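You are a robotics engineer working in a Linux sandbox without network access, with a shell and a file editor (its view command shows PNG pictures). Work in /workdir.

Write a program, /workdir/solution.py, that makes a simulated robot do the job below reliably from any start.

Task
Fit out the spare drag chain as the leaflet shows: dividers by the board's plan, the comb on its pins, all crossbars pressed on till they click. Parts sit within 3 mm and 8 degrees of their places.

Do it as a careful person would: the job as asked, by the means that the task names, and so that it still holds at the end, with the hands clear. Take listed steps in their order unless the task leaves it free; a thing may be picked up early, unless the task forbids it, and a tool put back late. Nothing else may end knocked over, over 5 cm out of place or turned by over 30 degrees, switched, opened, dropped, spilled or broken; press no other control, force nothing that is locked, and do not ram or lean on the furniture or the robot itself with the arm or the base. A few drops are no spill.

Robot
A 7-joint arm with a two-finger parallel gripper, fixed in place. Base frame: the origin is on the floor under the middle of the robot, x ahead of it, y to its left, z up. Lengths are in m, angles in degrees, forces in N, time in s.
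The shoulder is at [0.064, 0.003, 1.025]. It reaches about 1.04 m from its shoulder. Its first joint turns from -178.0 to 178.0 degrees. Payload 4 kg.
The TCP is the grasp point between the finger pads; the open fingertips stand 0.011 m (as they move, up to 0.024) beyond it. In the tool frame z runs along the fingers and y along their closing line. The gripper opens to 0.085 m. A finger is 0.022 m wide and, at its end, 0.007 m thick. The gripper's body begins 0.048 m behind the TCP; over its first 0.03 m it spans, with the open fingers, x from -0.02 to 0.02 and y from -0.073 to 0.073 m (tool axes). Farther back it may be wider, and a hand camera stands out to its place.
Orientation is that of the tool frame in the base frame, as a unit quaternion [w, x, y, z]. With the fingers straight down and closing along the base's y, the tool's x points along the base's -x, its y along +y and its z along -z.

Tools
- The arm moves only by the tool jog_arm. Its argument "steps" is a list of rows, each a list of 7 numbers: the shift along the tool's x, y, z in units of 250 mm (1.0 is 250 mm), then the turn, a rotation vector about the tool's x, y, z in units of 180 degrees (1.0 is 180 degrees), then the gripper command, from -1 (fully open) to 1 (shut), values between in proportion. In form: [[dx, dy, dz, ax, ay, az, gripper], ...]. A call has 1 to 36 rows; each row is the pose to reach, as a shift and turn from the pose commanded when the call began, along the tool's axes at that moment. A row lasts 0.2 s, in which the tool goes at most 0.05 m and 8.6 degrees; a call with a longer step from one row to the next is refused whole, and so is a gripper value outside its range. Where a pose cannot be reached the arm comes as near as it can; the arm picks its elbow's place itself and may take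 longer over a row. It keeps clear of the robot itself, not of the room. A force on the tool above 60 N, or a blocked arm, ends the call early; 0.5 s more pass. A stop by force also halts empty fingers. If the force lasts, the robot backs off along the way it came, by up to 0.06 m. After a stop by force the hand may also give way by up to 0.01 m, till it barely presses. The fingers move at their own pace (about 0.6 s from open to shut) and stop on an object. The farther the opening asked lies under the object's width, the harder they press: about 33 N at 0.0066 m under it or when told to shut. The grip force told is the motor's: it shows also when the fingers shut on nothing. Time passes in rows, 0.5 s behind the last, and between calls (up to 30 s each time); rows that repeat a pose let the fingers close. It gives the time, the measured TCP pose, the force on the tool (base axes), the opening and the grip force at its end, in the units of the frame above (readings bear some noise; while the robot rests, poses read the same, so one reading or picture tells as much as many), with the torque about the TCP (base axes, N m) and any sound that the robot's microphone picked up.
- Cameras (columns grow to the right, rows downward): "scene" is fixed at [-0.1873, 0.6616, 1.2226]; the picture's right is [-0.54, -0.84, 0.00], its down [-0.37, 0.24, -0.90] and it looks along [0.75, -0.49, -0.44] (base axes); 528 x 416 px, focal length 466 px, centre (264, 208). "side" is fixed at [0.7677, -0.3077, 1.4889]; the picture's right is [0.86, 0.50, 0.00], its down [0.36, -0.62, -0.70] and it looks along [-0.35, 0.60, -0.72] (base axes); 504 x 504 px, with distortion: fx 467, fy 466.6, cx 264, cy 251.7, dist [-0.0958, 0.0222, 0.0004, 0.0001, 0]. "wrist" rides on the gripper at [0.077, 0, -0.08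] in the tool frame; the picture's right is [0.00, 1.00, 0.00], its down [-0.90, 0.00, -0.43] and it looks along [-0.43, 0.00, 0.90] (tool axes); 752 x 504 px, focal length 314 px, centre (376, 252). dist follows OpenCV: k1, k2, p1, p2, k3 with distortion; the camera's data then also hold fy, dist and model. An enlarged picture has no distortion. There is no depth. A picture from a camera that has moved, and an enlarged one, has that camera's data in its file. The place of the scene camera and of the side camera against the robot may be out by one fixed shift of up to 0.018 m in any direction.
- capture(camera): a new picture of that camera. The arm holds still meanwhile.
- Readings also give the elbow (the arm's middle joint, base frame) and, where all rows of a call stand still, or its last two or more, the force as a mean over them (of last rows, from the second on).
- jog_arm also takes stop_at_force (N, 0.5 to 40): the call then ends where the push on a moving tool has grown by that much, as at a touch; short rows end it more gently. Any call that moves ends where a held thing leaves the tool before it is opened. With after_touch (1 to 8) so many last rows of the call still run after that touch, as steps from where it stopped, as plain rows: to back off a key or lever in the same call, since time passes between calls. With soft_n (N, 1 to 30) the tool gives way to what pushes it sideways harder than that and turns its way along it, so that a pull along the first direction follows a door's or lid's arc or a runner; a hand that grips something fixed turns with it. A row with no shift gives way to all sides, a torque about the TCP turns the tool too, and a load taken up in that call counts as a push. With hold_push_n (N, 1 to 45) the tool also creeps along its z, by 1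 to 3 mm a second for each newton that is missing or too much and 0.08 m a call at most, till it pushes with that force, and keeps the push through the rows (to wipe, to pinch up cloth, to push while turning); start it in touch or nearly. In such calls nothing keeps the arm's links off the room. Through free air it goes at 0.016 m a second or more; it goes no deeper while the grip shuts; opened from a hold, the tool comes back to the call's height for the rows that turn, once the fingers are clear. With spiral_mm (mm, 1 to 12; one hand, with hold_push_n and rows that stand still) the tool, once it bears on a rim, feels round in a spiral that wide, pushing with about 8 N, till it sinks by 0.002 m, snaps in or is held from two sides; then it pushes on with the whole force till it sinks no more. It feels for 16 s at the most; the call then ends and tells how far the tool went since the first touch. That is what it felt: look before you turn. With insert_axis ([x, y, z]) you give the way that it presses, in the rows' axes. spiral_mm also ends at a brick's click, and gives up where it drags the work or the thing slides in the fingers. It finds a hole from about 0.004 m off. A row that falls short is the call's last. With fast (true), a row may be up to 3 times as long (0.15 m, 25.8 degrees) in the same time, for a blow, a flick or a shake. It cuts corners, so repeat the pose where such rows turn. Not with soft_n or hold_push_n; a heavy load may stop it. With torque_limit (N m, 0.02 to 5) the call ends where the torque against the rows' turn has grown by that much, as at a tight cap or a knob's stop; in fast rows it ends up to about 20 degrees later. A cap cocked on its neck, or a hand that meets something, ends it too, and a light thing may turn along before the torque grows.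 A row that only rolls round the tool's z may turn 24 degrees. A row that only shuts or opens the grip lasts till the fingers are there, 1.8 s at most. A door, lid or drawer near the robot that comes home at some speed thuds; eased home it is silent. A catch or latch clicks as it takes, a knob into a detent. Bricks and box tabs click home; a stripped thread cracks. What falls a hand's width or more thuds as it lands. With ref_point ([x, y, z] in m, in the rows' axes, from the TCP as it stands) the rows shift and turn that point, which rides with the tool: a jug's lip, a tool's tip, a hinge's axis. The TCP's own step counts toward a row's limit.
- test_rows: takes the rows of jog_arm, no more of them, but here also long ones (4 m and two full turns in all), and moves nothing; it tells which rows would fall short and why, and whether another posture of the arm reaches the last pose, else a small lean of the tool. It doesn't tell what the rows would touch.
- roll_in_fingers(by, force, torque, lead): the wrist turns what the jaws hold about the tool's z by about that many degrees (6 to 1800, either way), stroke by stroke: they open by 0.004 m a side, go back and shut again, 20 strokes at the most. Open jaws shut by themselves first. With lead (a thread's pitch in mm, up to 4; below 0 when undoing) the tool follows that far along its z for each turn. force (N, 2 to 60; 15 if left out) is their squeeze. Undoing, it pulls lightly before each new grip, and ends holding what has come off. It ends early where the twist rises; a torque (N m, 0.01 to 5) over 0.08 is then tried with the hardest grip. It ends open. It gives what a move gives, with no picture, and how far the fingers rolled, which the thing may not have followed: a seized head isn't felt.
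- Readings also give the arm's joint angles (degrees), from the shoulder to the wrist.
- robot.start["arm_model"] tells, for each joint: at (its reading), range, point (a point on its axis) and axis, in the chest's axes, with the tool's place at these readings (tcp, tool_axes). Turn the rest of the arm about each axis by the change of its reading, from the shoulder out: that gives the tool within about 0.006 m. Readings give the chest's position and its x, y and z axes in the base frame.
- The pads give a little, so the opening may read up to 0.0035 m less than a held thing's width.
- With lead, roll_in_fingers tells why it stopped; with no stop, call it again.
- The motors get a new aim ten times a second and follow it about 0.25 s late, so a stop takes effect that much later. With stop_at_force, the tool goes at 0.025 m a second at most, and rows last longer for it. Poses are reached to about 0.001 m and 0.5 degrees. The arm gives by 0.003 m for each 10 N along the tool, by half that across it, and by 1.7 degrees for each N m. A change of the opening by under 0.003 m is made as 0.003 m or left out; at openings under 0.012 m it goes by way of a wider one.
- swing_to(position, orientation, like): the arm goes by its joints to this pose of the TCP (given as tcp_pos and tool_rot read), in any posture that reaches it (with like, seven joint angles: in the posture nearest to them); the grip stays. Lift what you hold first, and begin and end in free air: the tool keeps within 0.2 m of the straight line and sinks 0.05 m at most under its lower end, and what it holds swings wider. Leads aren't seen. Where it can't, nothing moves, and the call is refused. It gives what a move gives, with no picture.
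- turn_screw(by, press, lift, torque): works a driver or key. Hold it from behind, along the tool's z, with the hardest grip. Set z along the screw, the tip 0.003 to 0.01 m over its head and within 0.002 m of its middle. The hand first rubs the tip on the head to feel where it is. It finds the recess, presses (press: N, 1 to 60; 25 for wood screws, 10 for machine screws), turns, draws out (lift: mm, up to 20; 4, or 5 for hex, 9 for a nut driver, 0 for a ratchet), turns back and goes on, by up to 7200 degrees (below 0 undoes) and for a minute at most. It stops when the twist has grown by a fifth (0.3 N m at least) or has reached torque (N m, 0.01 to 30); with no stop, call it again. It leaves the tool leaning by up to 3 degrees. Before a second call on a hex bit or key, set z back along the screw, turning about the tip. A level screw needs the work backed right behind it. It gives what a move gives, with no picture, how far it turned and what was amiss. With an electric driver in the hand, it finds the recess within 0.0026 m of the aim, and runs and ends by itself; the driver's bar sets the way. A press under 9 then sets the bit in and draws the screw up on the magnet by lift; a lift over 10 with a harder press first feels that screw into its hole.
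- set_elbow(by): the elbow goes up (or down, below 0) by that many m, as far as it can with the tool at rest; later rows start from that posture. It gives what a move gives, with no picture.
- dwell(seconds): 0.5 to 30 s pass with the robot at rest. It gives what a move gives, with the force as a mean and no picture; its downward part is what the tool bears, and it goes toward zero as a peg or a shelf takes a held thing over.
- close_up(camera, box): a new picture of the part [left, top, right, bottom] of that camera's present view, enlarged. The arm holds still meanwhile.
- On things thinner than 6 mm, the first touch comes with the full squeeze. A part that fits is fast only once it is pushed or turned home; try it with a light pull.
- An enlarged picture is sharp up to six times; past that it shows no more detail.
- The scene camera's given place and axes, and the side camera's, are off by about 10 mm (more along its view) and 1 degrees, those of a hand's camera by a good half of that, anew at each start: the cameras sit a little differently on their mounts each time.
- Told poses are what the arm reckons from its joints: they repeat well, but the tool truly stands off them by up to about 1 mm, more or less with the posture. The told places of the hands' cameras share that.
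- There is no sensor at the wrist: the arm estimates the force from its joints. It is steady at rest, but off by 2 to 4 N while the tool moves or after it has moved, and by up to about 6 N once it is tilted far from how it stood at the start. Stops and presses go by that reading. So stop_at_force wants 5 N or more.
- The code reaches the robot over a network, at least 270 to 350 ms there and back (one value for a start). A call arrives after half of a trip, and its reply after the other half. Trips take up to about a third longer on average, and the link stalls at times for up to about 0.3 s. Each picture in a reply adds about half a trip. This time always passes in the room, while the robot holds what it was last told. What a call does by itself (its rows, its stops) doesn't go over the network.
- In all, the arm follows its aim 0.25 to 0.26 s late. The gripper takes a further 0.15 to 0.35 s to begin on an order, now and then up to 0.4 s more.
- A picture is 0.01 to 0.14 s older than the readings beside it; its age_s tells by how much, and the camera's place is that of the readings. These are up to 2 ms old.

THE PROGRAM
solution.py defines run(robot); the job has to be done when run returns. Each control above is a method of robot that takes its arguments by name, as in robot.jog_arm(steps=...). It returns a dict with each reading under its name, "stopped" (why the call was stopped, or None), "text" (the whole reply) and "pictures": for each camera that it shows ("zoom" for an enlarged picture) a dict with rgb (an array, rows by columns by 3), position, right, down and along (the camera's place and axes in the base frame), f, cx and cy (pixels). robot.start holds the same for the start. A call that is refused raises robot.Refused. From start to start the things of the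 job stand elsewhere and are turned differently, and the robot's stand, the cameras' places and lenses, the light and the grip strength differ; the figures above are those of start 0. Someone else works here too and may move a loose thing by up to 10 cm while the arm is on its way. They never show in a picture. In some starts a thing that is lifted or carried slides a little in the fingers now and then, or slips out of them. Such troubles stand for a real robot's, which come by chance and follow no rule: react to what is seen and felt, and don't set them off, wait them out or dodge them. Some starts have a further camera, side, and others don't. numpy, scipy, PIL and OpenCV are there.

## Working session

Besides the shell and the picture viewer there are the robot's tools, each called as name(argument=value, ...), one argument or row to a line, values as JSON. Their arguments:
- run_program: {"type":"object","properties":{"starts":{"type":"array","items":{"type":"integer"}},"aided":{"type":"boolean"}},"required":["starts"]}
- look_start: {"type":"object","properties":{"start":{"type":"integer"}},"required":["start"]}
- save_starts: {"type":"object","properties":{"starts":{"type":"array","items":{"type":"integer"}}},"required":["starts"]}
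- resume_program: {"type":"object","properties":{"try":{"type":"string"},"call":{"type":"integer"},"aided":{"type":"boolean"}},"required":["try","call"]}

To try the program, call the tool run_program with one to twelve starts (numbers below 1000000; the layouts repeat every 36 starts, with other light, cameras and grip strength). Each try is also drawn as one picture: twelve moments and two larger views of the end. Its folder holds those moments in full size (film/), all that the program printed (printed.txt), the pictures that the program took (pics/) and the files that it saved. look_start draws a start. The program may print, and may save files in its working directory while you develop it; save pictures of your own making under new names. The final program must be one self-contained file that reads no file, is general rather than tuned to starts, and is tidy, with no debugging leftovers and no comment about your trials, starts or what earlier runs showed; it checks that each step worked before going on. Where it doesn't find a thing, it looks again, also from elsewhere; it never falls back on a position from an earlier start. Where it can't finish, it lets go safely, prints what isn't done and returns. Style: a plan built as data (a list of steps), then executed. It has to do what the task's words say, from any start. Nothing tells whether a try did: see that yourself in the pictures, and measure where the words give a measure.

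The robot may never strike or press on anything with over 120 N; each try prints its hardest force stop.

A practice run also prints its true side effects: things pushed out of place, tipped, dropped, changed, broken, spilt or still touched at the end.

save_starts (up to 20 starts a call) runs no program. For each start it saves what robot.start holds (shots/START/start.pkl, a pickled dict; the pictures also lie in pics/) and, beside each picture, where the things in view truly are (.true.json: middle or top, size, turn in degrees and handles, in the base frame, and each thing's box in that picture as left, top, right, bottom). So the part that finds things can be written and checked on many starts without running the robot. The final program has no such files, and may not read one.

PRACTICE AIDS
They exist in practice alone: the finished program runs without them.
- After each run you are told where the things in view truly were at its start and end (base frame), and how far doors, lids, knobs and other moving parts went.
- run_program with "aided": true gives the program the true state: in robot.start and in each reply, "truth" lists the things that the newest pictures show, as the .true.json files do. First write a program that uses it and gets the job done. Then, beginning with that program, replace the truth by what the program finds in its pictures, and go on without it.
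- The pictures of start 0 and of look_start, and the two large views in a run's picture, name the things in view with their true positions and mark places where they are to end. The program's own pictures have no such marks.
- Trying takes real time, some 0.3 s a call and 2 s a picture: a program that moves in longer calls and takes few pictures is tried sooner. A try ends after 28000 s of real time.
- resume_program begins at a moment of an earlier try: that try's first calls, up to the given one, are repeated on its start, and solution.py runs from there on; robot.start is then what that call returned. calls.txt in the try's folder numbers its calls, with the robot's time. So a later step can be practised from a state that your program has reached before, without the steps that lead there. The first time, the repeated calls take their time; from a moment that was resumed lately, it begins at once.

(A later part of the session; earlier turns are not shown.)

```bash
cd /workdir && cat src/h_*.py src/i_*.py
```

```text
# ---------------------------------------------------------------- moving about and looking

SEARCH_HEIGHT = 1110.0      # of the TCP, above all that stands on the bench
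SURVEY_TARGETS = ((-190, -70), (30, 0), (250, -70), (270, 90))


class Bench:
    """What is known of the bench, and the moves and looks that keep it known."""

    def __init__(self, robot):
        self.robot, self.arm = robot, Arm(robot)
        self.start_view = View(robot.start['pictures']['wrist'])
        self.eye = self.arm.tool.inv() @ self.start_view.told
        self.mount, self.gains = Pose(), 1.0
        self.kit = self.leaflet = None
        self.loose = []
        self.fitted = {}
        self.held = self.grasp = None

    def others(self, part, kind=None):
        """The parts that lie on the bench or sit in the chain, apart from this one."""
        return [other for other in self.loose + list(self.fitted.values())
                if other not in (part, self.held) and kind in (None, other.kind)]

    def obstacles(self, part=None):
        return KIT_SOLIDS.at(self.kit) + solids_of(self.others(part))

    def clutter(self, part):
        twins = solids_of(self.others(part, part.kind))
        if part.kind is DIVIDER:
            twins += YELLOWISH.at(self.kit)
        return Clutter(self.obstacles(part), twins.grown(1.5))

    def clearance(self, tool, solids, narrow, wide, load=np.empty((0, 3))):
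        """How far the hand, with its fingers between these openings, stays from the solids and the leaflet."""
        points = tool(np.vstack([finger_points(narrow, wide), HAND_BODY, load]))
        leaflet = LEAFLET_ROOM.at(self.leaflet) if self.leaflet else ANY_LEAFLET_ROOM.at(self.kit)
        return min(solids.gap(points[points[:, 2] < self.kit.p[2] + 100]), leaflet.gap(points))

    def move(self, goal, pace, **options):
        arrived = self.arm.go(goal, pace, **options)
        self.check_hold()
        return arrived

    def travel(self, goal):
        """Go up as far as is needed, across, and down to the goal."""
        arm, solids = self.arm, self.obstacles()
        narrow, wide = sorted((round(arm.width), round(self.grasp.width if self.held else arm.opening)))
        load = self.held.kind.solid(self.grasp.tool.inv()).surface(6.0) if self.held else np.empty((0, 3))
        best = (-np.inf, None, None)
        for lift, back in product((0, 10, 20, 35, 50, 75, 100, 140), (0, 40)):
            up, over = (Pose((*end.p[:2], max(arm.aim.p[2], goal.p[2]) + lift) - back * self.kit.R[:, 1], end.R)
                        for end in (arm.aim, goal))
            if lift >= back:
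                gap = min(self.clearance(pose, solids, narrow, wide, load) for pose in arm.path(up, over, 15.0))
                best = max(best, (min(gap, 12.0), up, over), key=lambda way: way[0])
                if gap >= 12:
                    break
        _, up, over = best
        poses = arm.path(arm.aim, up) + [up] + arm.path(up, over) + [over] + arm.path(over, goal, 25.0) + [goal]
        arrived = arm.follow(poses)
        self.check_hold()
        if not arrived and not self.move(goal, 25.0, stop_at_force=12):
            raise Trouble('the arm did not get there')

    def check_hold(self):
        """Notice if the held part has gone; it will be looked for under the hand."""
        if self.held and self.arm.width < min(0.5 * self.grasp.width, 2 * self.held.kind.half.min() - 2):
            part, self.held = self.held, None
            pose = self.arm.tool @ self.grasp.tool.inv()
            part.pose, part.stray = Pose((*pose.p[:2], self.kit.p[2] + PLATE_Z), pose.R), True
            raise Trouble(f'a {part.kind.name} slipped out of the fingers')

    def picture(self, target=None, radius=None):
        """From where the hand stands: all that it sees, or enlarged to `radius` round the target."""
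        whole = self.start_view
        middle, half = whole.size / 2, whole.size / 2
        if target is not None:
            seen = (self.arm.tool @ self.eye @ self.mount).inv()(target)
            half = half * np.clip(radius * whole.f / seen[2] / half[1], 1 / 6, 1)
            middle = np.clip(whole.centre + whole.f * seen[:2] / seen[2], half, whole.size - half)
        reply = self.robot.close_up(camera='wrist', box=[*(middle - half).tolist(), *(middle + half).tolist()])
        width = max(self.arm.width, 0.0)
        return View(reply['pictures']['zoom'], self.mount, fingers(width, width).at(self.arm.tool), self.gains)

    def viewpoint(self, target, distance, sight, heading):
        """The tool pose from which the target is seen along `sight`, well above the fingertips."""
        line = self.eye.R @ unit(vec(0, -0.22, 1))
        R = turn('z', self.arm.bearing(target) + heading) @ DOWN
        for wanted in (-UP, sight):
            axis = np.cross(R @ line, wanted)
            R = spin(axis / (np.linalg.norm(axis) + 1e-12) * angle_between(R @ line, wanted)) @ R
        return Pose(target - distance * sight - R @ self.eye.p, R)

    def look(self, target, distance, slant, radius=None, heading=None):
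        """Picture the target from above, moved aside by `slant` times the distance if the arm can."""
        heading = self.arm.heading(self.arm.aim) if heading is None else heading
        outward = turn('z', self.arm.bearing(target))[:, 0]
        options = []
        for side, inward, farther in product(range(-120, 121, 15), (0, 0.2, 0.4, 0.7, -0.2), (0, 40)):
            tool = self.viewpoint(target, distance + farther, unit(inward * outward - slant - UP), side)
            strain = self.arm.strain(tool)
            if strain < 0.9:
                options.append((3 * strain ** 2 + 5 * abs(inward) + abs(side - heading) / 100 + farther / 40, tool))
        solids = self.obstacles()
        for _, tool in sorted(options, key=lambda option: option[0]):
            if self.clearance(tool, solids, 0, FULL_OPENING) > 15:
                self.travel(tool)
                return self.picture(target, radius) if radius else self.picture()
        raise Trouble('there is no place to look from')

    def two_views(self, pose, radius):
        """Close pictures of a part from either side, a little toward its ends."""
        slant = turn('z', azimuth(pose.R[:, 0])) @ vec(0.2, 0.33, 0)
        if (self.arm.tool(self.eye.p) - pose.p) @ slant < 0:
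            slant = -slant
        return [self.look(pose.p, 190.0, side * slant, radius) for side in (1, -1)]

    def rise(self, height):
        self.arm.go(Pose((*self.arm.aim.p[:2], max(self.arm.aim.p[2], height)), self.arm.aim.R), 25.0)

    def spot_board(self, first):
        """Look down from high up, at this bearing and then to its sides, till the board shows."""
        self.rise(SEARCH_HEIGHT)
        for offset, pitch in product((0, 40, -40, 80, -80), (-20, -40)):
            R = turn('z', wrap(first + offset))
            place = self.arm.shoulder * (1, 1, 0) + R @ vec(430, 0, SEARCH_HEIGHT)
            self.arm.swing(Pose(place, R @ turn('y', pitch) @ DOWN))
            view = self.picture()
            height = self.kit.p[2] if self.kit else BENCH_HEIGHT
            score, kit = spot_kit(view, vec(*view.camera.p[:2], height), 500)
            if score > 0.55:
                return kit
        raise Trouble('the board is not to be seen')

    def label_views(self):
        """Pictures of the plan from four sides, and the kit frame as each of them shows it."""
        views, frames = [], []
        outward = turn('z', self.arm.bearing(self.kit.p))[:, 0]
        for u, heading, slant in ((-30, 0, -0.1), (40, 75, 0.1), (110, 0, 0.3), (40, -75, -0.3)):
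            views.append(self.look(self.kit((u, -85, 0)), 240.0, slant * outward, 140.0, heading))
            turns = [self.kit @ Pose(R=turn('z', yaw)) for yaw in range(-2, 3)]
            frames.append(match_pattern(views[-1], KIT_PATTERN, (-70, 150, -150, -35), turns, (25, 25), 1.0)[1])
        return views, frames

    def wide_views(self):
        return [self.look(self.kit((u, v, 0)), 380.0, np.zeros(3), heading=0) for u, v in SURVEY_TARGETS]

    def locate_board(self, bearing):
        """Fit the kit frame, and the hand camera's mount with it, to pictures of the labels.

        Gives the close and the wide pictures."""
        for _ in range(3):
            self.kit = self.spot_board(bearing)
            close, frames = self.label_views()
            kit, mount, shares = fit_labels(close, frames, self.mount)
            if np.median(shares) > 0.5:
                self.kit, self.mount = kit, mount
                wide = self.wide_views()
                self.kit, self.mount, _ = fit_labels(close + wide, [kit] * len(close + wide), mount)
                self.gains = white_balance(wide, self.kit)
                for view in close + wide:
                    view.gains = self.gains
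                return close, wide
        raise Trouble("the board's labels cannot be made out")

    def locate_leaflet(self):
        """Until it is found, the hand keeps out of all the room in which it may stand."""
        for u in (0, 120, -120):
            view = self.look(self.kit((u, 280, 100)), 420.0, -0.6 * self.kit.R[:, 1], heading=0)
            score, leaflet = spot_leaflet(view, self.kit)
            if score > 0.45:
                self.leaflet = leaflet
                break

    def follow_board(self):
        """See whether the board has moved; if so find it again, and move what it carries with it."""
        before = self.kit
        view = self.look(before((40, -85, 0)), 240.0, np.zeros(3), 140.0)
        kit, _, shares = fit_labels([view], [before], self.mount)
        if shares[0] < 0.4 or np.linalg.norm((kit.p - before.p)[:2]) > 1.5 or misalignment(kit, before) > 0.6:
            self.locate_board(self.arm.bearing(before.p))
            for part in self.others(None):
                if Solids.spanning([(*BOARD, 0, 100)]).at(before).gap(part.pose.p[None]) < 0:
                    part.pose = self.kit @ before.inv() @ part.pose

    def survey(self, kind, views, stray=False):
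        """Add the parts of this kind that the views show to the loose ones, unless they are known."""
        for guesses in spot_parts(kind, views, self.kit, SURROUNDINGS):
            part, known = Part(kind, guesses[0], stray), self.others(None, kind)
            if not is_claimed(part.pose, known, views):
                part.pose, merit = best_fit(kind, guesses, views, self.clutter(part))
                if merit > 0.5 and is_solid(kind, part.pose, views) and not is_claimed(part.pose, known, views):
                    self.loose.append(part)

    def inspect(self, part):
        """Measure a loose part's pose from close by; False if it is not there."""
        kind, others = part.kind, self.others(part, part.kind)
        margin = 70 if part.stray else 22
        for _ in range(4):
            views = self.two_views(part.pose, kind.half[0] + margin)
            u, v, _ = self.kit.inv()(part.pose.p)
            places = spot_parts(kind, views, self.kit, (u - 100, u + 100, v - 100, v + 100))
            guesses = [part.pose] + next((place for place in places if not is_claimed(place[0], others, views)), [])
            pose, merit = best_fit(kind, guesses, views, self.clutter(part))
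            if merit < 0.4 or not is_solid(kind, pose, views):
                return False
            shift, part.pose = np.linalg.norm(pose.p - part.pose.p), pose
            if shift < 15 and merit > 0.6 and margin == 22:
                if kind is CROSSBAR:
                    self.find_ribs(part, views)
                return True
            margin = 22
        return False

    def find_ribs(self, bar, views):
        """Turn a crossbar's frame so that z points out of its ribbed face."""
        for side in (1, -1, 0):
            for pose in (bar.pose, bar.pose @ FLIP):
                ribs = ribs_seen(pose, views)
                if ribs is not None:
                    bar.pose = pose if ribs > 3 else pose @ FLIP
                    return
            if side:
                face = unit(np.cross(bar.pose.R[:, 0], UP))
                toward_robot = np.sign(face @ (self.arm.shoulder - bar.pose.p))
                views = [self.look(bar.pose.p, 190.0, 0.8 * side * toward_robot * face, 55.0)]


# ---------------------------------------------------------------- choosing a move

MAX_LEAN = 62.0             # of the hand when it turns a part over
SEATING_LEAN = 32.0         # of the hand over the chain
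RELAY_COST, TURN_COST = 3.0, 12.0
FREE_PATCHES = ((-125, -85), (215, -80), (225, 10), (235, 90), (260, -90), (-125, -110), (40, -85))


@dataclass
class Move:
    """A part is gripped at `start` and brought to `goal` in the seat; both poses are in the base frame."""
    cost: float
    grasp: Grasp = None
    start: Pose = None
    seat: Seat = None
    goal: Pose = None


class Planner(Bench):
    """Weighs grasps and places by the hand's lean, the arm's strain and the firmness of the grip."""

    def effort(self, tool):
        strain = self.arm.strain(tool)
        return (lean_of(tool) / 25) ** 2 + 3 * strain ** 2 if strain < 1 else np.inf

    def backed_off(self, kind, grasp, pose, solids, opening):
        """The grasp, drawn back till the hand is clear with the part at this pose; None if it never is."""
        while pad_area(kind, grasp) >= 6:
            gap = self.clearance(pose @ grasp.tool, solids, grasp.width, opening)
            if gap > 1.2:
                return grasp
            grasp = replace(grasp, tool=grasp.tool @ Pose((0, 0, -np.clip(1.4 - gap, 0.5, 2.0))))
        return None

    def once_gripped(self, part):
        """The part's pose, except that the fingers will stand a divider upright that leans in a slot."""
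        if part.kind is DIVIDER:
            for seat, way in product(HOLDER_SEATS + list(SLOT_SEATS.values()), DIVIDER.ways):
                pose = self.kit @ seat.pose @ way
                if np.linalg.norm(pose.p - part.pose.p) < 5 and 3 < misalignment(pose, part.pose) < 18:
                    return pose
        return part.pose

    def best_move(self, part, seats, max_lean, ceiling=70.0):
        """The cheapest grasp that works both where the part lies and at one of the (seat, cost) pairs."""
        kind, start, solids = part.kind, self.once_gripped(part), self.obstacles(part)
        goals = [(seat, self.kit @ seat.pose @ way, cost) for seat, cost in seats for way in kind.ways]
        grasps = [(cost + self.effort(start @ grasp.tool), grasp)
                  for grasp, cost in all_grasps(kind) if lean_of(start @ grasp.tool) < MAX_LEAN]
        best = Move(ceiling)
        for cost, grasp in sorted(grasps, key=lambda option: option[0]):
            tool = start @ grasp.tool
            cost += 6 * sum(np.linalg.norm(tool.p - miss.p) < 15 and misalignment(tool, miss) < 20
                            for miss in part.misses)
            grasp = cost < best.cost and self.backed_off(kind, grasp, start, solids, grasp.opening)
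            if not grasp:
                continue
            least = cost + 100 / pad_area(kind, grasp)
            for seat, goal, extra in goals:
                if least + extra < best.cost and -goal.R[2] @ grasp.tool.R[:, 2] > np.cos(np.radians(max_lean)):
                    effort = self.effort(goal @ grasp.tool)
                    final = (least + extra + effort < best.cost
                             and self.backed_off(kind, grasp, goal, solids, grasp.release))
                    if final and cost + extra + effort + 100 / pad_area(kind, final) < best.cost:
                        best = Move(cost + extra + effort + 100 / pad_area(kind, final), final, start, seat, goal)
        return best

    def free_patches(self, part):
        """The two patches of the board that have the most room for the part."""
        solids, reach = solids_of(self.others(part)), part.kind.half[0] + 8
        ring = np.array([turn('z', angle) @ vec(radius, 0, 5)
                         for angle, radius in product(range(0, 360, 20), (0, reach / 2, reach))])
        return sorted(FREE_PATCHES, key=lambda patch: -min(solids.gap(self.kit(ring + (*patch, 0))), 20))[:2]

    def free_holders(self, part):
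        solids = solids_of(self.others(part))
        return [seat for seat in HOLDER_SEATS if solids.gap(self.kit((*seat.pose.p[:2], 5))[None]) > 20]

    def turning_effort(self, seat):
        """What it will take to pick a part up from this seat for a quarter turn toward upright."""
        pose, efforts = self.kit @ seat.pose, []
        for sign, lean in product((1, -1), (-45, 45)):
            y, z = sign * pose.R[:, 0], spin(lean * pose.R[:, 0]) @ -UP
            if seat.kind is DIVIDER or z @ pose.R[:, 2] < 0 or pose.R[2, 2] < -0.7:
                efforts.append(self.effort(Pose(pose.p, np.column_stack([np.cross(y, z), y, z]))))
        return min(efforts)

    def places_for_divider(self, part):
        """A divider is stood in a holder. One that lies flat is first laid on top of a holder,
        where slanting fingers have room to reach its edges."""
        places = []
        for holder in self.free_holders(part):
            top = Seat(DIVIDER, Pose((*holder.pose.p[:2], HOLDER_Z + DIVIDER.half[1]), ACROSS @ turn('x', 90)))
            places += [(holder, RELAY_COST), (top, RELAY_COST + TURN_COST + self.turning_effort(top))]
        return places

    def resting_places(self, part):
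        """Where to lay the part down, as it lies or a quarter turn nearer to upright, and at what cost."""
        kind, places = part.kind, []
        if kind is DIVIDER:
            return self.places_for_divider(part)
        roll = 90 * round(angle_between(part.pose.R[:, 2], UP) / 90)
        ends = [(roll, 0)] + [(roll - 90, short) for short in kind.short_by if roll]
        for patch, (end, short), yaw in product(self.free_patches(part), ends, range(0, 360, 30)):
            seat, settled = (Seat(kind, Pose((*patch, kind.height(R)), R))
                             for R in (turn('z', yaw) @ turn('x', angle) for angle in (end + short, end)))
            ahead = end and end / 90 * TURN_COST + self.turning_effort(settled)
            places.append((seat, RELAY_COST + short / 12 + ahead))
        return places

    def choose_move(self, part, seat):
        """Straight into the seat, or else to a place from which that is easier."""
        move = self.best_move(part, [(seat, 0.0)], SEATING_LEAN)
        if move.cost > 2 * RELAY_COST or part.kind is DIVIDER and move.grasp.width > 2 * DIVIDER.half[1]:
            detour = self.best_move(part, self.resting_places(part), MAX_LEAN, move.cost + 2 * RELAY_COST)
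            move = detour if detour.grasp and (detour.cost < move.cost or part.kind is DIVIDER) else move
        if not move.grasp:
            raise Trouble(f'the {part.kind.name} cannot be gripped where it lies')
        return move
```

```bash
cd /workdir && cat src/j_*.py src/z_*.py
```

```text
# ---------------------------------------------------------------- handling the parts

MAX_MOVES = 12              # for one seat
MAX_PRESS = 34.0            # N
FEEL_ROUND = ((0, 0), (0, 1.8), (0, -1.8), (1.8, 0), (-1.8, 0), (0, 3.6), (0, -3.6))


def way_out(tool):
    """Upward, in the plane of the pads."""
    return unit(UP - tool.R[2, 1] * tool.R[:, 1])


class Job(Planner):
    """The steps of the job. Each one checks its result and raises Trouble if it cannot get it."""

    def __init__(self, robot):
        super().__init__(robot)
        self.clicks_at_pick = 0

    # -- single moves

    def pick(self, part, move):
        arm, kind, grasp = self.arm, part.kind, move.grasp
        tool, height = move.start @ grasp.tool, 2 * kind.height(part.pose.R)
        above = tool.shifted((height + 22) * way_out(tool))
        arm.opening = grasp.opening
        self.travel(above)
        view = self.picture(part.pose.p, kind.half[0] + 15)
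        pose, merit = fit_pose(kind, part.pose, [view], self.clutter(part), (1, 1, 0.3, 0.5, 0.5, 1), (2.5, 1.5))
        if merit < 0.45:
            raise Trouble(f'the {kind.name} is no longer where it was')
        shift = (pose.p - part.pose.p) * (1, 1, 0)
        tool = tool.shifted(shift)
        arm.settle_at(tool.shifted((height + 3) * way_out(tool)), 15.0)
        if height < 6:
            tool = tool.shifted(-1.2 * UP)          # the tips must reach right down beside a flat divider
        arm.go(tool, 5.0, stop_at_force=9)
        reached = np.linalg.norm(arm.tool.p - tool.p) < 2.5
        if reached:
            arm.set_opening(0.0)
        if not reached or not max(2.0, grasp.width - 3.6) < arm.width < grasp.width + 2.5:
            arm.set_opening(grasp.opening)
            arm.go(above, 15.0)
            part.misses.append(tool)
            raise Trouble(f'the fingers did not get hold of the {kind.name}')
        self.held, self.grasp = part, replace(grasp, tool=move.start.shifted(shift).inv() @ tool)
        self.clicks_at_pick = arm.clicks
        self.move(arm.aim.shifted(22 * UP), 8.0)

    def measure_hold(self):
        """See how the part sits in the fingers now; the pads leave it free in their plane only."""
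        part, believed = self.held, self.arm.tool @ self.grasp.tool.inv()
        view = self.picture(believed.p, part.kind.half[0] + 14)
        clutter, pinched = self.clutter(part), np.abs(self.grasp.tool.R[:, 1])
        slack = np.concatenate([3.0 - 2.5 * pinched, 0.5 + 4.0 * pinched])
        pose, merit = fit_pose(part.kind, believed, [view], clutter, slack / 4, (3, 2, 1.2, 1.0))
        slid = fit_pose(part.kind, believed, [view], clutter, slack, (8, 5, 3, 2, 1.2, 1.0))
        if slid[1] > merit + 0.1:
            pose, merit = slid
        if abs(self.arm.width - self.grasp.width) > 4:
            raise Trouble(f'the {part.kind.name} has turned in the fingers')
        if merit > 0.5:
            self.grasp = replace(self.grasp, tool=pose.inv() @ self.arm.tool)

    def release(self):
        arm, part = self.arm, self.held
        arm.follow([arm.tool])
        part.pose, self.held = arm.tool @ self.grasp.tool.inv(), None
        arm.set_opening(self.grasp.release)
        arm.go(arm.aim.shifted(40 * way_out(arm.tool)), 12.0)

    def place(self, seat, goal):
        """Lower the held part into the seat, feeling round if it lands on the rim, and let go."""
        arm = self.arm
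        self.travel((goal @ self.grasp.tool).shifted((seat.depth + 14) * UP))
        for offset in FEEL_ROUND:
            self.measure_hold()
            tool = (goal @ self.grasp.tool).shifted(self.kit.R @ vec(*offset, 0))
            gap = self.clearance(tool, self.obstacles(), self.grasp.width, self.grasp.width)
            if gap < -1.5 or arm.strain(tool) > 1.1:
                raise Trouble(f'the {seat.kind.name} has shifted too far in the fingers')
            arm.settle_at(tool.shifted((seat.depth + 4) * UP), 10.0)
            self.check_hold()
            self.move(tool.shifted(-3.5 * UP), 2.0, pushing=True, stop_at_force=9)
            if arm.tool.p[2] - tool.p[2] < 3.0 or not seat.depth:
                return self.release()
            self.move(tool.shifted((seat.depth + 14) * UP), 10.0)
        raise Trouble(f'the {seat.kind.name} does not go into its place')

    def set_down(self):
        """Lay whatever is held gently on a free patch of the board."""
        arm, part = self.arm, self.held
        if part:
            with suppress(Trouble):
                self.move(arm.aim.shifted(25 * UP), 10.0)
                pose = arm.tool @ self.grasp.tool.inv()
                rest = self.kit((*self.free_patches(part)[0], part.kind.height(pose.R)))
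                tool = arm.tool.shifted(rest - pose.p)
                self.travel(tool.shifted(25 * UP))
                self.move(tool.shifted(-6 * UP), 4.0, pushing=True, stop_at_force=8)
            if self.held:
                self.release()
            part.stray = True

    def fetch(self, seat):
        """The loose part that is to go into the seat, freshly measured; strays are cleared first."""
        kind, place = seat.kind, self.kit(seat.pose.p)
        for _ in range(4):
            part = min((part for part in self.loose if part.kind is kind), default=None, key=lambda part: (
                part.failures // 2, not part.stray, np.linalg.norm(part.pose.p - place)))
            if part and self.inspect(part):
                return part
            if part:
                self.loose.remove(part)
            self.follow_board()
            self.survey(kind, self.wide_views(), stray=True)
        raise Trouble(f'no loose {kind.name} is to be seen')

    def sits_in(self, part, seat):
        """A divider that leans by a few degrees goes on tipping, so it is held to a closer limit."""
        goal = self.kit @ seat.pose
        angle = min(misalignment(part.pose, goal @ way) for way in part.kind.ways)
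        return np.linalg.norm(part.pose.p - goal.p) < 2.5 and angle < (4.0 if part.kind is DIVIDER else 6.5)

    def confirm(self, seat):
        """Look at the part in this seat; unless it sits right, it counts as loose again."""
        part, goal = self.fitted[seat], self.kit @ seat.pose
        views = self.two_views(goal, part.kind.half[0] + 15)
        part.pose, merit = fit_pose(part.kind, goal, views, self.clutter(part), (3, 3, 3, 5, 5, 5), (4, 3, 2, 1.2))
        if merit < 0.5 or not self.sits_in(part, seat):
            part.stray = True
            self.loose.append(self.fitted.pop(seat))
        return seat in self.fitted

    def bring(self, part, seat):
        """Make one move with the part toward the seat."""
        if not self.sits_in(part, seat):
            move = self.choose_move(part, seat)
            self.pick(part, move)
            self.place(move.seat, move.goal)
            if move.seat is not seat:
                return
        self.loose.remove(part)
        self.fitted[seat] = part

    def press_on(self, bar):
        """Push a crossbar down with the shut fingertips, harder step by step; gives whether it clicked."""
        arm = self.arm
        top = bar.pose.p + (CROSSBAR.half[2] + tip_reach(0)) * UP
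        tools = [Pose(top, self.kit.R @ turn('z', yaw) @ DOWN) for yaw in (0, 90, 180, 270)]
        tool = min((tool for tool in tools if self.clearance(tool, Solids([]), 0, 0) > 0), default=tools[3],
                   key=lambda tool: self.effort(tool) + abs(arm.heading(tool) - arm.heading(arm.aim)) / 200)
        arm.opening = 0.0
        self.travel(tool.shifted(15 * UP))
        arm.settle_at(tool.shifted(4 * UP), 10.0)
        at_rest = arm.force[2]
        for depth in np.arange(8.0, 27.0, 2.5):
            if arm.clicks > self.clicks_at_pick or arm.force[2] - at_rest > MAX_PRESS:
                break
            arm.go(tool.shifted(-depth * UP), 3.0, pushing=True)
        arm.go(tool.shifted(25 * UP), 8.0)
        return arm.clicks > self.clicks_at_pick

    # -- the steps

    def get_bearings(self):
        """Find the board, the leaflet and the parts; gives the cells of the plan that take a divider."""
        hints = [spot_kit(View(picture), vec(300, 0, BENCH_HEIGHT), 750)
                 for picture in self.robot.start['pictures'].values()]
        score, hint = max(hints, key=lambda hint: hint[0])
        close, wide = self.locate_board(self.arm.bearing(hint((40, -80, 0)) if score > 0.5 else self.arm.tool.p))
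        self.loose = [Part(DIVIDER, self.kit @ seat.pose) for seat in HOLDER_SEATS]
        for kind in (COMB, CROSSBAR):
            self.survey(kind, wide)
        self.locate_leaflet()
        for _ in range(4):
            cells = read_cells(close, self.kit)
            if marked_cells(cells):
                return marked_cells(cells)
            self.uncover([cell for cell in CELLS if cells[cell] is None])
            close, _ = self.label_views()
        raise Trouble("the board's plan cannot be read")

    def uncover(self, cells):
        """Lay aside the part that hides these cells of the plan."""
        points = self.kit([(CELL_U[link], CELL_V[row], 0) for link, row in cells] or [(0, 0, 0)])
        part = min(self.loose, key=lambda part: solids_of([part]).gap(points))
        if cells and solids_of([part]).gap(points) < 10 and self.inspect(part):
            move = self.best_move(part, self.resting_places(part), MAX_LEAN)
            if move.grasp:
                with suppress(Trouble):
                    self.pick(part, move)
                    self.place(move.seat, move.goal)
                self.set_down()

    def fit(self, seat):
        """See to it that a part sits right in the seat."""
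        reason = f'the {seat.kind.name} will not sit right'
        for _ in range(MAX_MOVES):
            if seat in self.fitted and self.confirm(seat):
                return
            part = self.fetch(seat)
            try:
                self.bring(part, seat)
            except Trouble as trouble:
                reason = trouble
                print(f'Trying again: {trouble}.')
                part.failures += 1
                self.set_down()
                self.follow_board()
        if not (seat in self.fitted and self.confirm(seat)):
            raise Trouble(reason)

    def press(self, seat):
        """Press the crossbar in this seat till it clicks; if it will not, lay it in afresh."""
        for _ in range(3):
            bar = self.fitted[seat]
            if self.press_on(bar):
                return
            print('Trying again: the crossbar did not click.')
            self.follow_board()
            self.loose.append(self.fitted.pop(seat))
            bar.stray = True
            with suppress(Trouble):
                if self.inspect(bar):
                    move = self.choose_move(bar, seat)
                    self.pick(bar, move)
                    self.place(move.seat, move.goal)
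            self.set_down()
            self.fit(seat)
        raise Trouble('the crossbar does not click')

    def check(self, seat):
        if not self.confirm(seat):
            raise Trouble(f'a {seat.kind.name} is no longer in its place')

    def finish(self):
        """Leave the hand empty, open and well above the work."""
        self.set_down()
        self.arm.opening = FULL_OPENING
        self.rise(self.kit.p[2] + 180 if self.kit else SEARCH_HEIGHT)


# ---------------------------------------------------------------- the plan

@dataclass
class Step:
    text: str
    action: object
    seat: Seat


def make_plan(cells):
    """The leaflet's steps, in its order, for the cells that the board's plan marks."""
    dividers = {(link, row): f"divider in link {link + 1}, {('near', 'far')[row]} slot" for link, row in cells}
    plan = [Step(text, Job.fit, SLOT_SEATS[cell]) for cell, text in dividers.items()]
    plan.append(Step('comb on its pins', Job.fit, COMB_SEAT))
    for link, seat in enumerate(NOTCH_SEATS):
        plan += [Step(f'{text}, checked before it is covered', Job.fit, SLOT_SEATS[cell])
                 for cell, text in dividers.items() if cell[0] == link]
        plan.append(Step(f'crossbar laid on link {link + 1}', Job.fit, seat))
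        plan.append(Step(f'crossbar of link {link + 1} pressed till it clicks', Job.press, seat))
        plan.append(Step(f'crossbar of link {link + 1} checked', Job.check, seat))
    plan.append(Step('comb checked', Job.fit, COMB_SEAT))
    return plan


def run(robot):
    job, plan = Job(robot), None
    try:
        plan = make_plan(job.get_bearings())
        while plan:
            plan[0].action(job, plan[0].seat)
            plan.pop(0)
        print('The drag chain is fitted out.')
    except (Trouble, robot.Refused) as trouble:
        print(f'Stopped: {trouble}. Not done:', '; '.join(step.text for step in plan) if plan else 'everything')
    job.finish()
```

```bash
cd /workdir && for f in hook lib off t8 t10 sumlog moved t12 show refit; do echo "#### $f"; cat dev/$f.py; done
```

```text
#### hook


# ======== development logging (not part of the final program)
import pickle as _pk, time as _tm, traceback as _tb
_LOG = open('log.txt', 'w'); _VIEWS = []; _J = [None]; _T = [0.0]; _N = [0]; _TRUTH = []
np.set_printoptions(suppress=True, linewidth=200, precision=2)
def _log(*a): print(f'[{_N[0]} {_T[0]:.0f}s]', *a, file=_LOG, flush=True)
def _d(pose):
    j = _J[0]; q = j.kit.inv() @ pose if j and j.kit else pose
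    return f'{q.p.round(1)} yaw {azimuth(q.R[:,0]):.1f} pitch {np.degrees(np.arcsin(np.clip(q.R[2,0],-1,1))):.1f} roll {azimuth(q.R[2,::-1]):.1f}'
def _tr(kind, p):
    c = [t for t in _TRUTH if kind.name in t['name']]
    if not c: return ''
    t = min(c, key=lambda t: np.linalg.norm(1000 * np.array(t['centre']) - p)); k = _J[0].kit
    return f" |true-est {((1000*np.array(t['centre'])-p)@k.R).round(1)} yaw {wrap(t['yaw']-azimuth(k.R[:,0])):.0f} tilt {t['tilt']}"
class _Robot:
    def __init__(s, r): s._r = r; s.start = r.start; s.Refused = r.Refused
    def __getattr__(s, n):
        f = getattr(s._r, n)
        def g(**k):
            o = f(**k); _N[0] += 1; _T[0] = o.get('time_s', _T[0]); s.last = o
            if 'truth' in o and n == 'close_up': _TRUTH[:] = o['truth']
            if o.get('stopped') or 'out of reach' in o['text'] or o.get('heard'):
                _log('  !', n, o.get('stopped'), 'REACH' if 'out of reach' in o['text'] else '', o.get('heard'), 'F', np.round(o.get('contact_force'), 1), 'w', o.get('width'), 'J', np.round(o.get('joint angles')))
            return o
        return g
def _wrap(owner, name, after=None, before=None):
    f = getattr(owner, name) if owner else globals()[name]
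    def g(*a, **k):
        m = before(*a, **k) if before else None
        r = f(*a, **k)
        if after: after(r, m, *a, **k)
        return r
    setattr(owner, name, g) if owner else globals().__setitem__(name, g)
def _pp(p): return (p.p, p.R)
def _pic(v, m, j, *a, **k):
    v.n = _N[0]
    _VIEWS.append(dict(n=_N[0], tool=_pp(j.arm.tool), width=j.arm.width, mount=_pp(j.mount), kit=j.kit and _pp(j.kit), truth=list(_TRUTH)))
_CALLS = []
def _fit(r, m, kind, guess, views, solids, *a):
    _CALLS.append(dict(kind=kind.name, guess=_pp(guess), views=[v.n for v in views], solids=[(_pp(p), h) for p, h in solids.boxes], args=a, pose=_pp(r[0]), merit=r[1], by=_tb.extract_stack()[-3].name))
    if _CALLS[-1]['by'] in ('pick', 'measure_hold', 'is_seated'):
        q = guess.inv() @ r[0]
        _log('   ', _CALLS[-1]['by'], kind.name, q.p.round(1), rotvec_of(q.R).round(1), f'merit {r[1]:.2f}', _tr(kind, r[0].p))
_wrap(Bench, 'picture', _pic); _wrap(None, 'fit_pose', _fit)
_wrap(None, 'fit_labels', lambda r, m, *a: _log('labels', r[0].p.round(1), round(azimuth(r[0].R[:, 0]), 2), r[1].p.round(1), rotvec_of(r[1].R), np.round(r[2], 2)))
_wrap(None, 'read_cells', lambda r, m, *a: _log('cells', ''.join({True: 'Y', False: '.', None: '?'}[v] for v in r.values())))
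_wrap(Bench, 'survey', lambda r, m, j, kinds, v: [_log('  survey', p.kind.name, _d(p.pose), _tr(p.kind, p.pose.p)) for p in j.loose if p.kind in kinds])
_wrap(Bench, 'inspect', lambda r, m, j, p: _log('inspect', r, p.kind.name, _d(p.pose), np.array([c['merit'] for c in _CALLS[m:]]), _tr(p.kind, p.pose.p)), lambda *a: len(_CALLS))
def _cg(r, m, j, p, seat):
    g, goal = r.grasp, r.goal; a, b = p.pose @ g.tool, goal @ g.tool
    _log(f'    grasp cost {r.cost:.1f} w {g.width}/{g.opening} pad {pad_area(p.kind, g)} lean {lean_of(a):.0f}/{lean_of(b):.0f} head {j.arm.heading(a):.0f}/{j.arm.heading(b):.0f} strain {j.arm.strain(a):.1f}/{j.arm.strain(b):.1f} intr {j.intrusion(a):.0f}/{j.intrusion(b):.0f} to {_d(goal)} cpu {_tm.process_time() - m:.1f}')
_wrap(Job, 'choose_move', _cg, lambda *a: _tm.process_time())
_wrap(Job, 'pick', lambda r, m, j, *a: _log('    picked w', j.arm.width, 'J', np.round(j.robot.last['joint angles'])))
def _go(r, m, arm, goal, *a, **k):
    if k.get('pushing'): _log('    push: over aim', ((arm.tool.p - goal.p) @ _J[0].kit.R).round(1), 'F', (arm.force @ _J[0].kit.R).round(1))
_wrap(Arm, 'go', _go)
_wrap(Job, '__init__', lambda r, m, j, *a: _J.__setitem__(0, j))
_wrap(Trouble, '__init__', lambda r, m, t, *a: _log('TROUBLE', *a))
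_run, _print = run, print
def print(*a, **k):
    if k or not str(a[0]).startswith('Done'): _print(*a, **k)
    else: _log(*a)
def run(robot):
    try: _run(_Robot(robot))
    finally:
        _log('end cpu', round(_tm.process_time()))
        _pk.dump((_VIEWS, _CALLS), open('dev.pkl', 'wb'))
#### lib
import glob,time,pickle,json,os,sys
exec(''.join(open(f).read() for f in sorted(glob.glob('src/[a-z]_*.py'))))
def things(i):
    T={}
    for f in glob.glob(f'shots/{i%36}/pics/*.true.json'):
        for t in json.load(open(f))['things']: T[(t['name'],tuple(t['centre']))]=t
    return list(T.values())
def true_kit(i):
    d=[t for t in things(i) if 'divider' in t['name']]
    R=turn('z',d[0]['yaw']); p=np.mean([t['centre'] for t in d],0)*1000-R@vec(-240,5,15)
    return Pose(p,R)
LOGS={int(f.split('start')[1].split('/')[0]):f for f in sorted(glob.glob('runs/01[12]_start*/log.pkl'))}
def loadlog(i):
    L=pickle.load(open(LOGS[i],'rb')); return L,Pose(*L['kit']),Pose(*L['mount'])
def save(name,im): cv2.imwrite('pics/'+name+'.png',np.clip(im,0,255).astype(np.uint8)[:,:,::-1])
def tile(ims,cols):
    h=max(i.shape[0] for i in ims); w=max(i.shape[1] for i in ims)
    M=np.zeros((h*((len(ims)+cols-1)//cols),w*cols,3),np.float32)
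    for k,i in enumerate(ims): M[k//cols*h:k//cols*h+i.shape[0],k%cols*w:k%cols*w+i.shape[1]]=i
    return M
def pic(path,mount=Pose()):
    d=json.load(open(path[:-4]+'.json')); d['rgb']=cv2.imread(path)[:,:,::-1].copy(); return View(d,mount)
np.set_printoptions(suppress=True,linewidth=200,precision=2)
def recal(i):
    f=f'dev/cache{i}.pkl'
    L,kit,mount=loadlog(i)
    if not os.path.exists(f):
        vs=[View(L[t],mount) for t in ['cal0','cal1','cal2','cal3','survey','barsA','combA','combB']]
        k2,m2,sh=fit_labels(vs,[kit]*len(vs),Pose(),True); pickle.dump((k2.p,k2.R,m2.p,m2.R),open(f,'wb'))
    a,b,c,d=pickle.load(open(f,'rb')); return L,Pose(a,b),Pose(c,d)
def overlay(kind,pose,v,solids,r=50,size=320):
    c=v.project(pose.p); s=r/v.scale(pose.p); k=size/2/s
    im=cv2.warpAffine(v.rgb,np.array([[k,0,size/2-c[0]*k],[0,k,size/2-c[1]*k]]),(size,size),flags=cv2.INTER_CUBIC)
    pts,n,e,f=match_outline(kind,pose,v,solids,1.0)
    for p,ok in zip(v.project(pose(pts)),f):
        q=(p-c)*k+size/2; cv2.circle(im,(int(round(q[0])),int(round(q[1]))),1,(0,255,0) if ok else (255,0,0),-1)
    return im
def desc(kit,pose):
    q=kit.inv()@pose; return f"{q.p.round(1)} yaw {azimuth(q.R[:,0]):.1f} tilt {angle_between(q.R[:,2],UP):.1f}"
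KIND={k.name:k for k in KINDS}
class Run:
    def __init__(s,name):
        s.dir=f'runs/{name}' if os.path.isdir(f'runs/{name}') else glob.glob(f'runs/{name}*')[0]; s.V,s.C=pickle.load(open(s.dir+'/dev.pkl','rb')); s.F=dict(zip([v['n'] for v in s.V],sorted(glob.glob(s.dir+'/pics/*_zoom.json'),key=lambda f:int(f.split('/')[-1].split('_')[0])))); s.V={v['n']:v for v in s.V}
        ns=list(s.V)[5:8]; s.gains=white_balance([s.view(n) for n in ns],s.kit(list(s.V)[9]))
    def view(s,n):
        d=s.V[n]; f=s.F[n][:-5]; p=json.load(open(f+'.json')); p['rgb']=cv2.imread(f+'.png')[:,:,::-1].copy()
        w=max(d['width'],0); v=View(p,Pose(*d['mount']),fingers(w,w).at(Pose(*d['tool']))); v.n=n; v.gains=getattr(s,'gains',1.0); return v
    def kit(s,n): return Pose(*s.V[n]['kit'])
    def call(s,c): return KIND[c['kind']],Pose(*c['guess']),[s.view(n) for n in c['views']],Solids((Pose(*p),h) for p,h in c['solids'])
#### off
exec(open('dev/lib.py').read())
class Fake:
    def __init__(s,i): s.start=pickle.load(open(f'shots/{i}/start.pkl','rb'))
def offline(i):
    j=Job(Fake(i)); j.kit=true_kit(i); j.loose=[]
    for t in things(i):
        for k in KINDS:
            if k.name in t['name']:
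                R=turn('z',t['yaw']+(0 if k is DIVIDER or t['tilt']>60 else 90)); p=1000*np.array(t['centre']); q=j.kit.inv()(p)
                if t['tilt']>60: R=R@turn('x',90)
                elif t['tilt']>3:
                    n=vec(1,0,0) if abs(q[0])-310>abs(q[1])-150 else vec(0,np.sign(q[1]),0)
                    R=spin(t['tilt']*np.cross(UP,j.kit.R@n))@R
                j.loose.append(Part(k,Pose(p,R)))
    return j
def show(j,p,r):
    if not r: return 'NONE'
    g,goal=r.grasp,r.goal; a,b=p.pose@g.tool,goal@g.tool; q=j.kit.inv()@goal
    return f'c {r.cost:.1f} w {g.width}/{g.opening} pad {pad_area(p.kind,g)} lean {lean_of(a):.0f}/{lean_of(b):.0f} head {j.arm.heading(a):.0f}/{j.arm.heading(b):.0f} strain {j.arm.strain(a):.1f}/{j.arm.strain(b):.1f} intr {j.intrusion(a):.0f}/{j.intrusion(b):.0f} to {q.p.round()} yaw {azimuth(q.R[:,0]):.0f} roll {azimuth(q.R[2,::-1]):.0f}'
#### t8
exec(open('dev/off.py').read())
for i in map(int,sys.argv[1:]) if sys.argv[1:] else range(36):
    j=offline(i)
    for seat in [SLOT_SEATS[c] for c in [(0,0),(0,1),(2,1),(3,0),(5,0),(5,1)]]+[COMB_SEAT]+NOTCH_SEATS:
        p=min((p for p in j.loose if p.kind is seat.kind),key=lambda p:np.linalg.norm(p.pose.p-j.kit(seat.pose.p)))
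        for n in range(5):
            t=time.time()
            try: r=j.choose_move(p,seat)
            except Trouble: print(i,p.kind.name,desc(j.kit,p.pose),'NONE'); break
            if n or r.cost>3 or r.seat is not seat: print(i,p.kind.name,desc(j.kit,p.pose),show(j,p,r),f'{time.time()-t:.1f}s')
            if r.seat is seat: break
            roll=90*round(azimuth(r.goal.R[2,::-1])/90); R=turn('z',azimuth(r.goal.R[:,0]))@turn('x',roll)
            p.pose=Pose((*r.goal.p[:2],j.kit.p[2]+p.kind.height(R)),R)
        j.loose.remove(p); j.fitted[seat]=Part(p.kind,j.kit@seat.pose)
#### t10
exec(open('dev/lib.py').read())
import re
for d in sorted(glob.glob(f'runs/{sys.argv[1]}_start*')):
    R=Run(d[5:]); i=int(d.split('start')[1]); kit=true_kit(i); last={}
    for n,v in R.V.items():
        for t in v['truth']:
            q=kit.inv()(1000*np.array(t['centre']))
            if 'divider' in t['name'] and abs(q[2]-29)<2: last[(round(q[0]/43.65+2.5),int(q[1]>40))]=(n,t['tilt'])
    out=[]
    for l in open(d+'/log.txt'):
        if 'measure_hold' in l:
            a=[np.array(x.split(),float) for x in re.findall(r'\[([-\d. ]+)\]',l.split('measure_hold')[1])]
            if np.linalg.norm(a[0])>2.6 or np.linalg.norm(a[1])>4: out.append(l.strip()[:150])
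    print(d,sorted(last.items())); print('\n'.join(out[:6]))
#### sumlog
import sys,re,glob,numpy as np
np.set_printoptions(suppress=True,precision=1,linewidth=200)
def arr(s): return np.array(s.split(),float)
for d in sorted(glob.glob(f'runs/{sys.argv[1]}_start*')):
    L=open(d+'/log.txt').read().split('\n'); print('==',d)
    sv=[arr(re.search(r'\[([-\d. ]+)\] yaw',l)[1]) for l in L if ' survey ' in l]
    for l in L:
        if 'inspect' in l and 'divider' not in l:
            p=arr(re.search(r'\[([-\d. ]+)\] yaw',l)[1])
            if sv and min(np.linalg.norm(p-s) for s in sv)>8: print('  far from survey',l[:150])
        if 'grasp cost' in l and float(l.split('cost')[1].split()[0])>3: print('  ',l[:170])
    for key in ('inspect','measure_hold','is_seated'):
        for kind in ('divider','comb','crossbar'):
            e=[arr(re.search(r'true-est \[([-\d. ]+)\]',l)[1]) for l in L if key in l and kind in l and 'true-est' in l]
            if e and kind!='comb': print('  ',key,kind,np.mean(e,0),np.std(e,0),end=';')
        print()
#### moved
exec(open('dev/lib.py').read())
import re
for d in sorted(glob.glob(f'runs/{sys.argv[1]}_start*')):
    i=int(d.split('start')[1]); kit=true_kit(i); T=[kit.inv()(1000*np.array(t['centre'])) for t in things(i) if 'comb' in t['name'] or 'crossbar' in t['name']]
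    sv=[np.array(re.search(r'\[([-\d. ]+)\] yaw',l)[1].split(),float) for l in open(d+'/log.txt') if ' survey ' in l and 'divider' not in l][:7]
    print(d,len(T),len(sv),np.array([min(np.linalg.norm(t-s) for s in sv) for t in T]).round(0))
#### t12
exec(open('dev/lib.py').read())
for d in sorted(glob.glob(f'runs/{sys.argv[1]}_start*')):
    R=Run(d[5:]); best={}
    for c in R.C:
        if c['kind']=='crossbar' and c['by']=='best_fit' and len(c['views'])==2:
            k=tuple(c['views'])
            if k not in best or c['merit']>best[k]['merit']: best[k]=c
    out=[]
    for k,c in best.items():
        vs=[R.view(n) for n in k]; p=Pose(*c['pose'])
        out.append('/'.join(f'{ribs_seen(q,w) or 0:.1f}' for q,w in ((p,vs),(p,vs[:1]),(p,vs[1:]))))
    print(d,R.gains,' '.join(out))
#### show
exec(open('dev/lib.py').read())
R=Run(sys.argv[1]); cols=int(sys.argv[2]); sc=float(sys.argv[3]); ims=[]
for n in map(int,sys.argv[4:]):
    v=R.view(n); im=v.rgb.copy()
    cs=[c for c in R.C if n in c['views']]
    if cs and not os.environ.get('RAW'):
        c=max(cs,key=lambda c:c['merit']); kind,g,vs,S=R.call(c); pose=Pose(*c['pose'])
        pts,nn,e,f=match_outline(kind,pose,v,S,1.0)
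        for p,ok in zip(v.project(pose(pts)),f): cv2.circle(im,(int(round(p[0])),int(round(p[1]))),1 if sc>0.7 else 2,(0,255,0) if ok else (255,0,0),-1)
    if os.environ.get('CROP'): im=im[:,126:626]
    im=cv2.resize(im,None,fx=sc,fy=sc,interpolation=cv2.INTER_AREA).clip(0,255).astype(np.uint8); cv2.putText(im,str(n),(3,14),0,0.5,(255,0,0),1); ims.append(im)
save('m',tile(ims,cols))
#### refit
exec(open('dev/lib.py').read())
R=Run(sys.argv[1]); name=sys.argv[2]; print(R.gains)
seen=set()
for c in R.C:
    if c['kind']!=name or len(c['views'])>2: continue
    key=tuple(c['views'])
    if key in seen: continue
    seen.add(key); kind,g,vs,S=R.call(c); kit=R.kit(key[0])
    gs=[Pose(*d['guess']) for d in R.C if tuple(d['views'])==key]
    fits=[fit_pose(kind,g,vs,S,*c['args']) for g in gs]; pose,m=max(fits,key=lambda f:f[1])
    bias=[]
    for v in vs:
        pts,n,e,f=match_outline(kind,pose,v,S,1.0); bias.append(np.mean((((e-v.project(pose(pts)))*n).sum(1)*v.scale(pose.p))[f]))
    q=kit.inv()@pose
    T=[t for t in R.V[key[-1]]['truth'] if name in t['name']]; t=min(T,key=lambda t:np.linalg.norm(1000*np.array(t['centre'])-pose.p)) if T else None
    print(key,c['by'],q.p.round(1),f"yaw {azimuth(q.R[:,0]):.1f} pitch {np.degrees(np.arcsin(q.R[2,0])):.1f} roll {azimuth(q.R[2,::-1]):.1f}",np.array([f[1] for f in fits]),'bias',np.array(bias),t and ((1000*np.array(t['centre'])-pose.p)@kit.R).round(1),t and t['tilt'])
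    for d in R.C:
        if tuple(d['views'])==key: d['pose']=(pose.p,pose.R)
```

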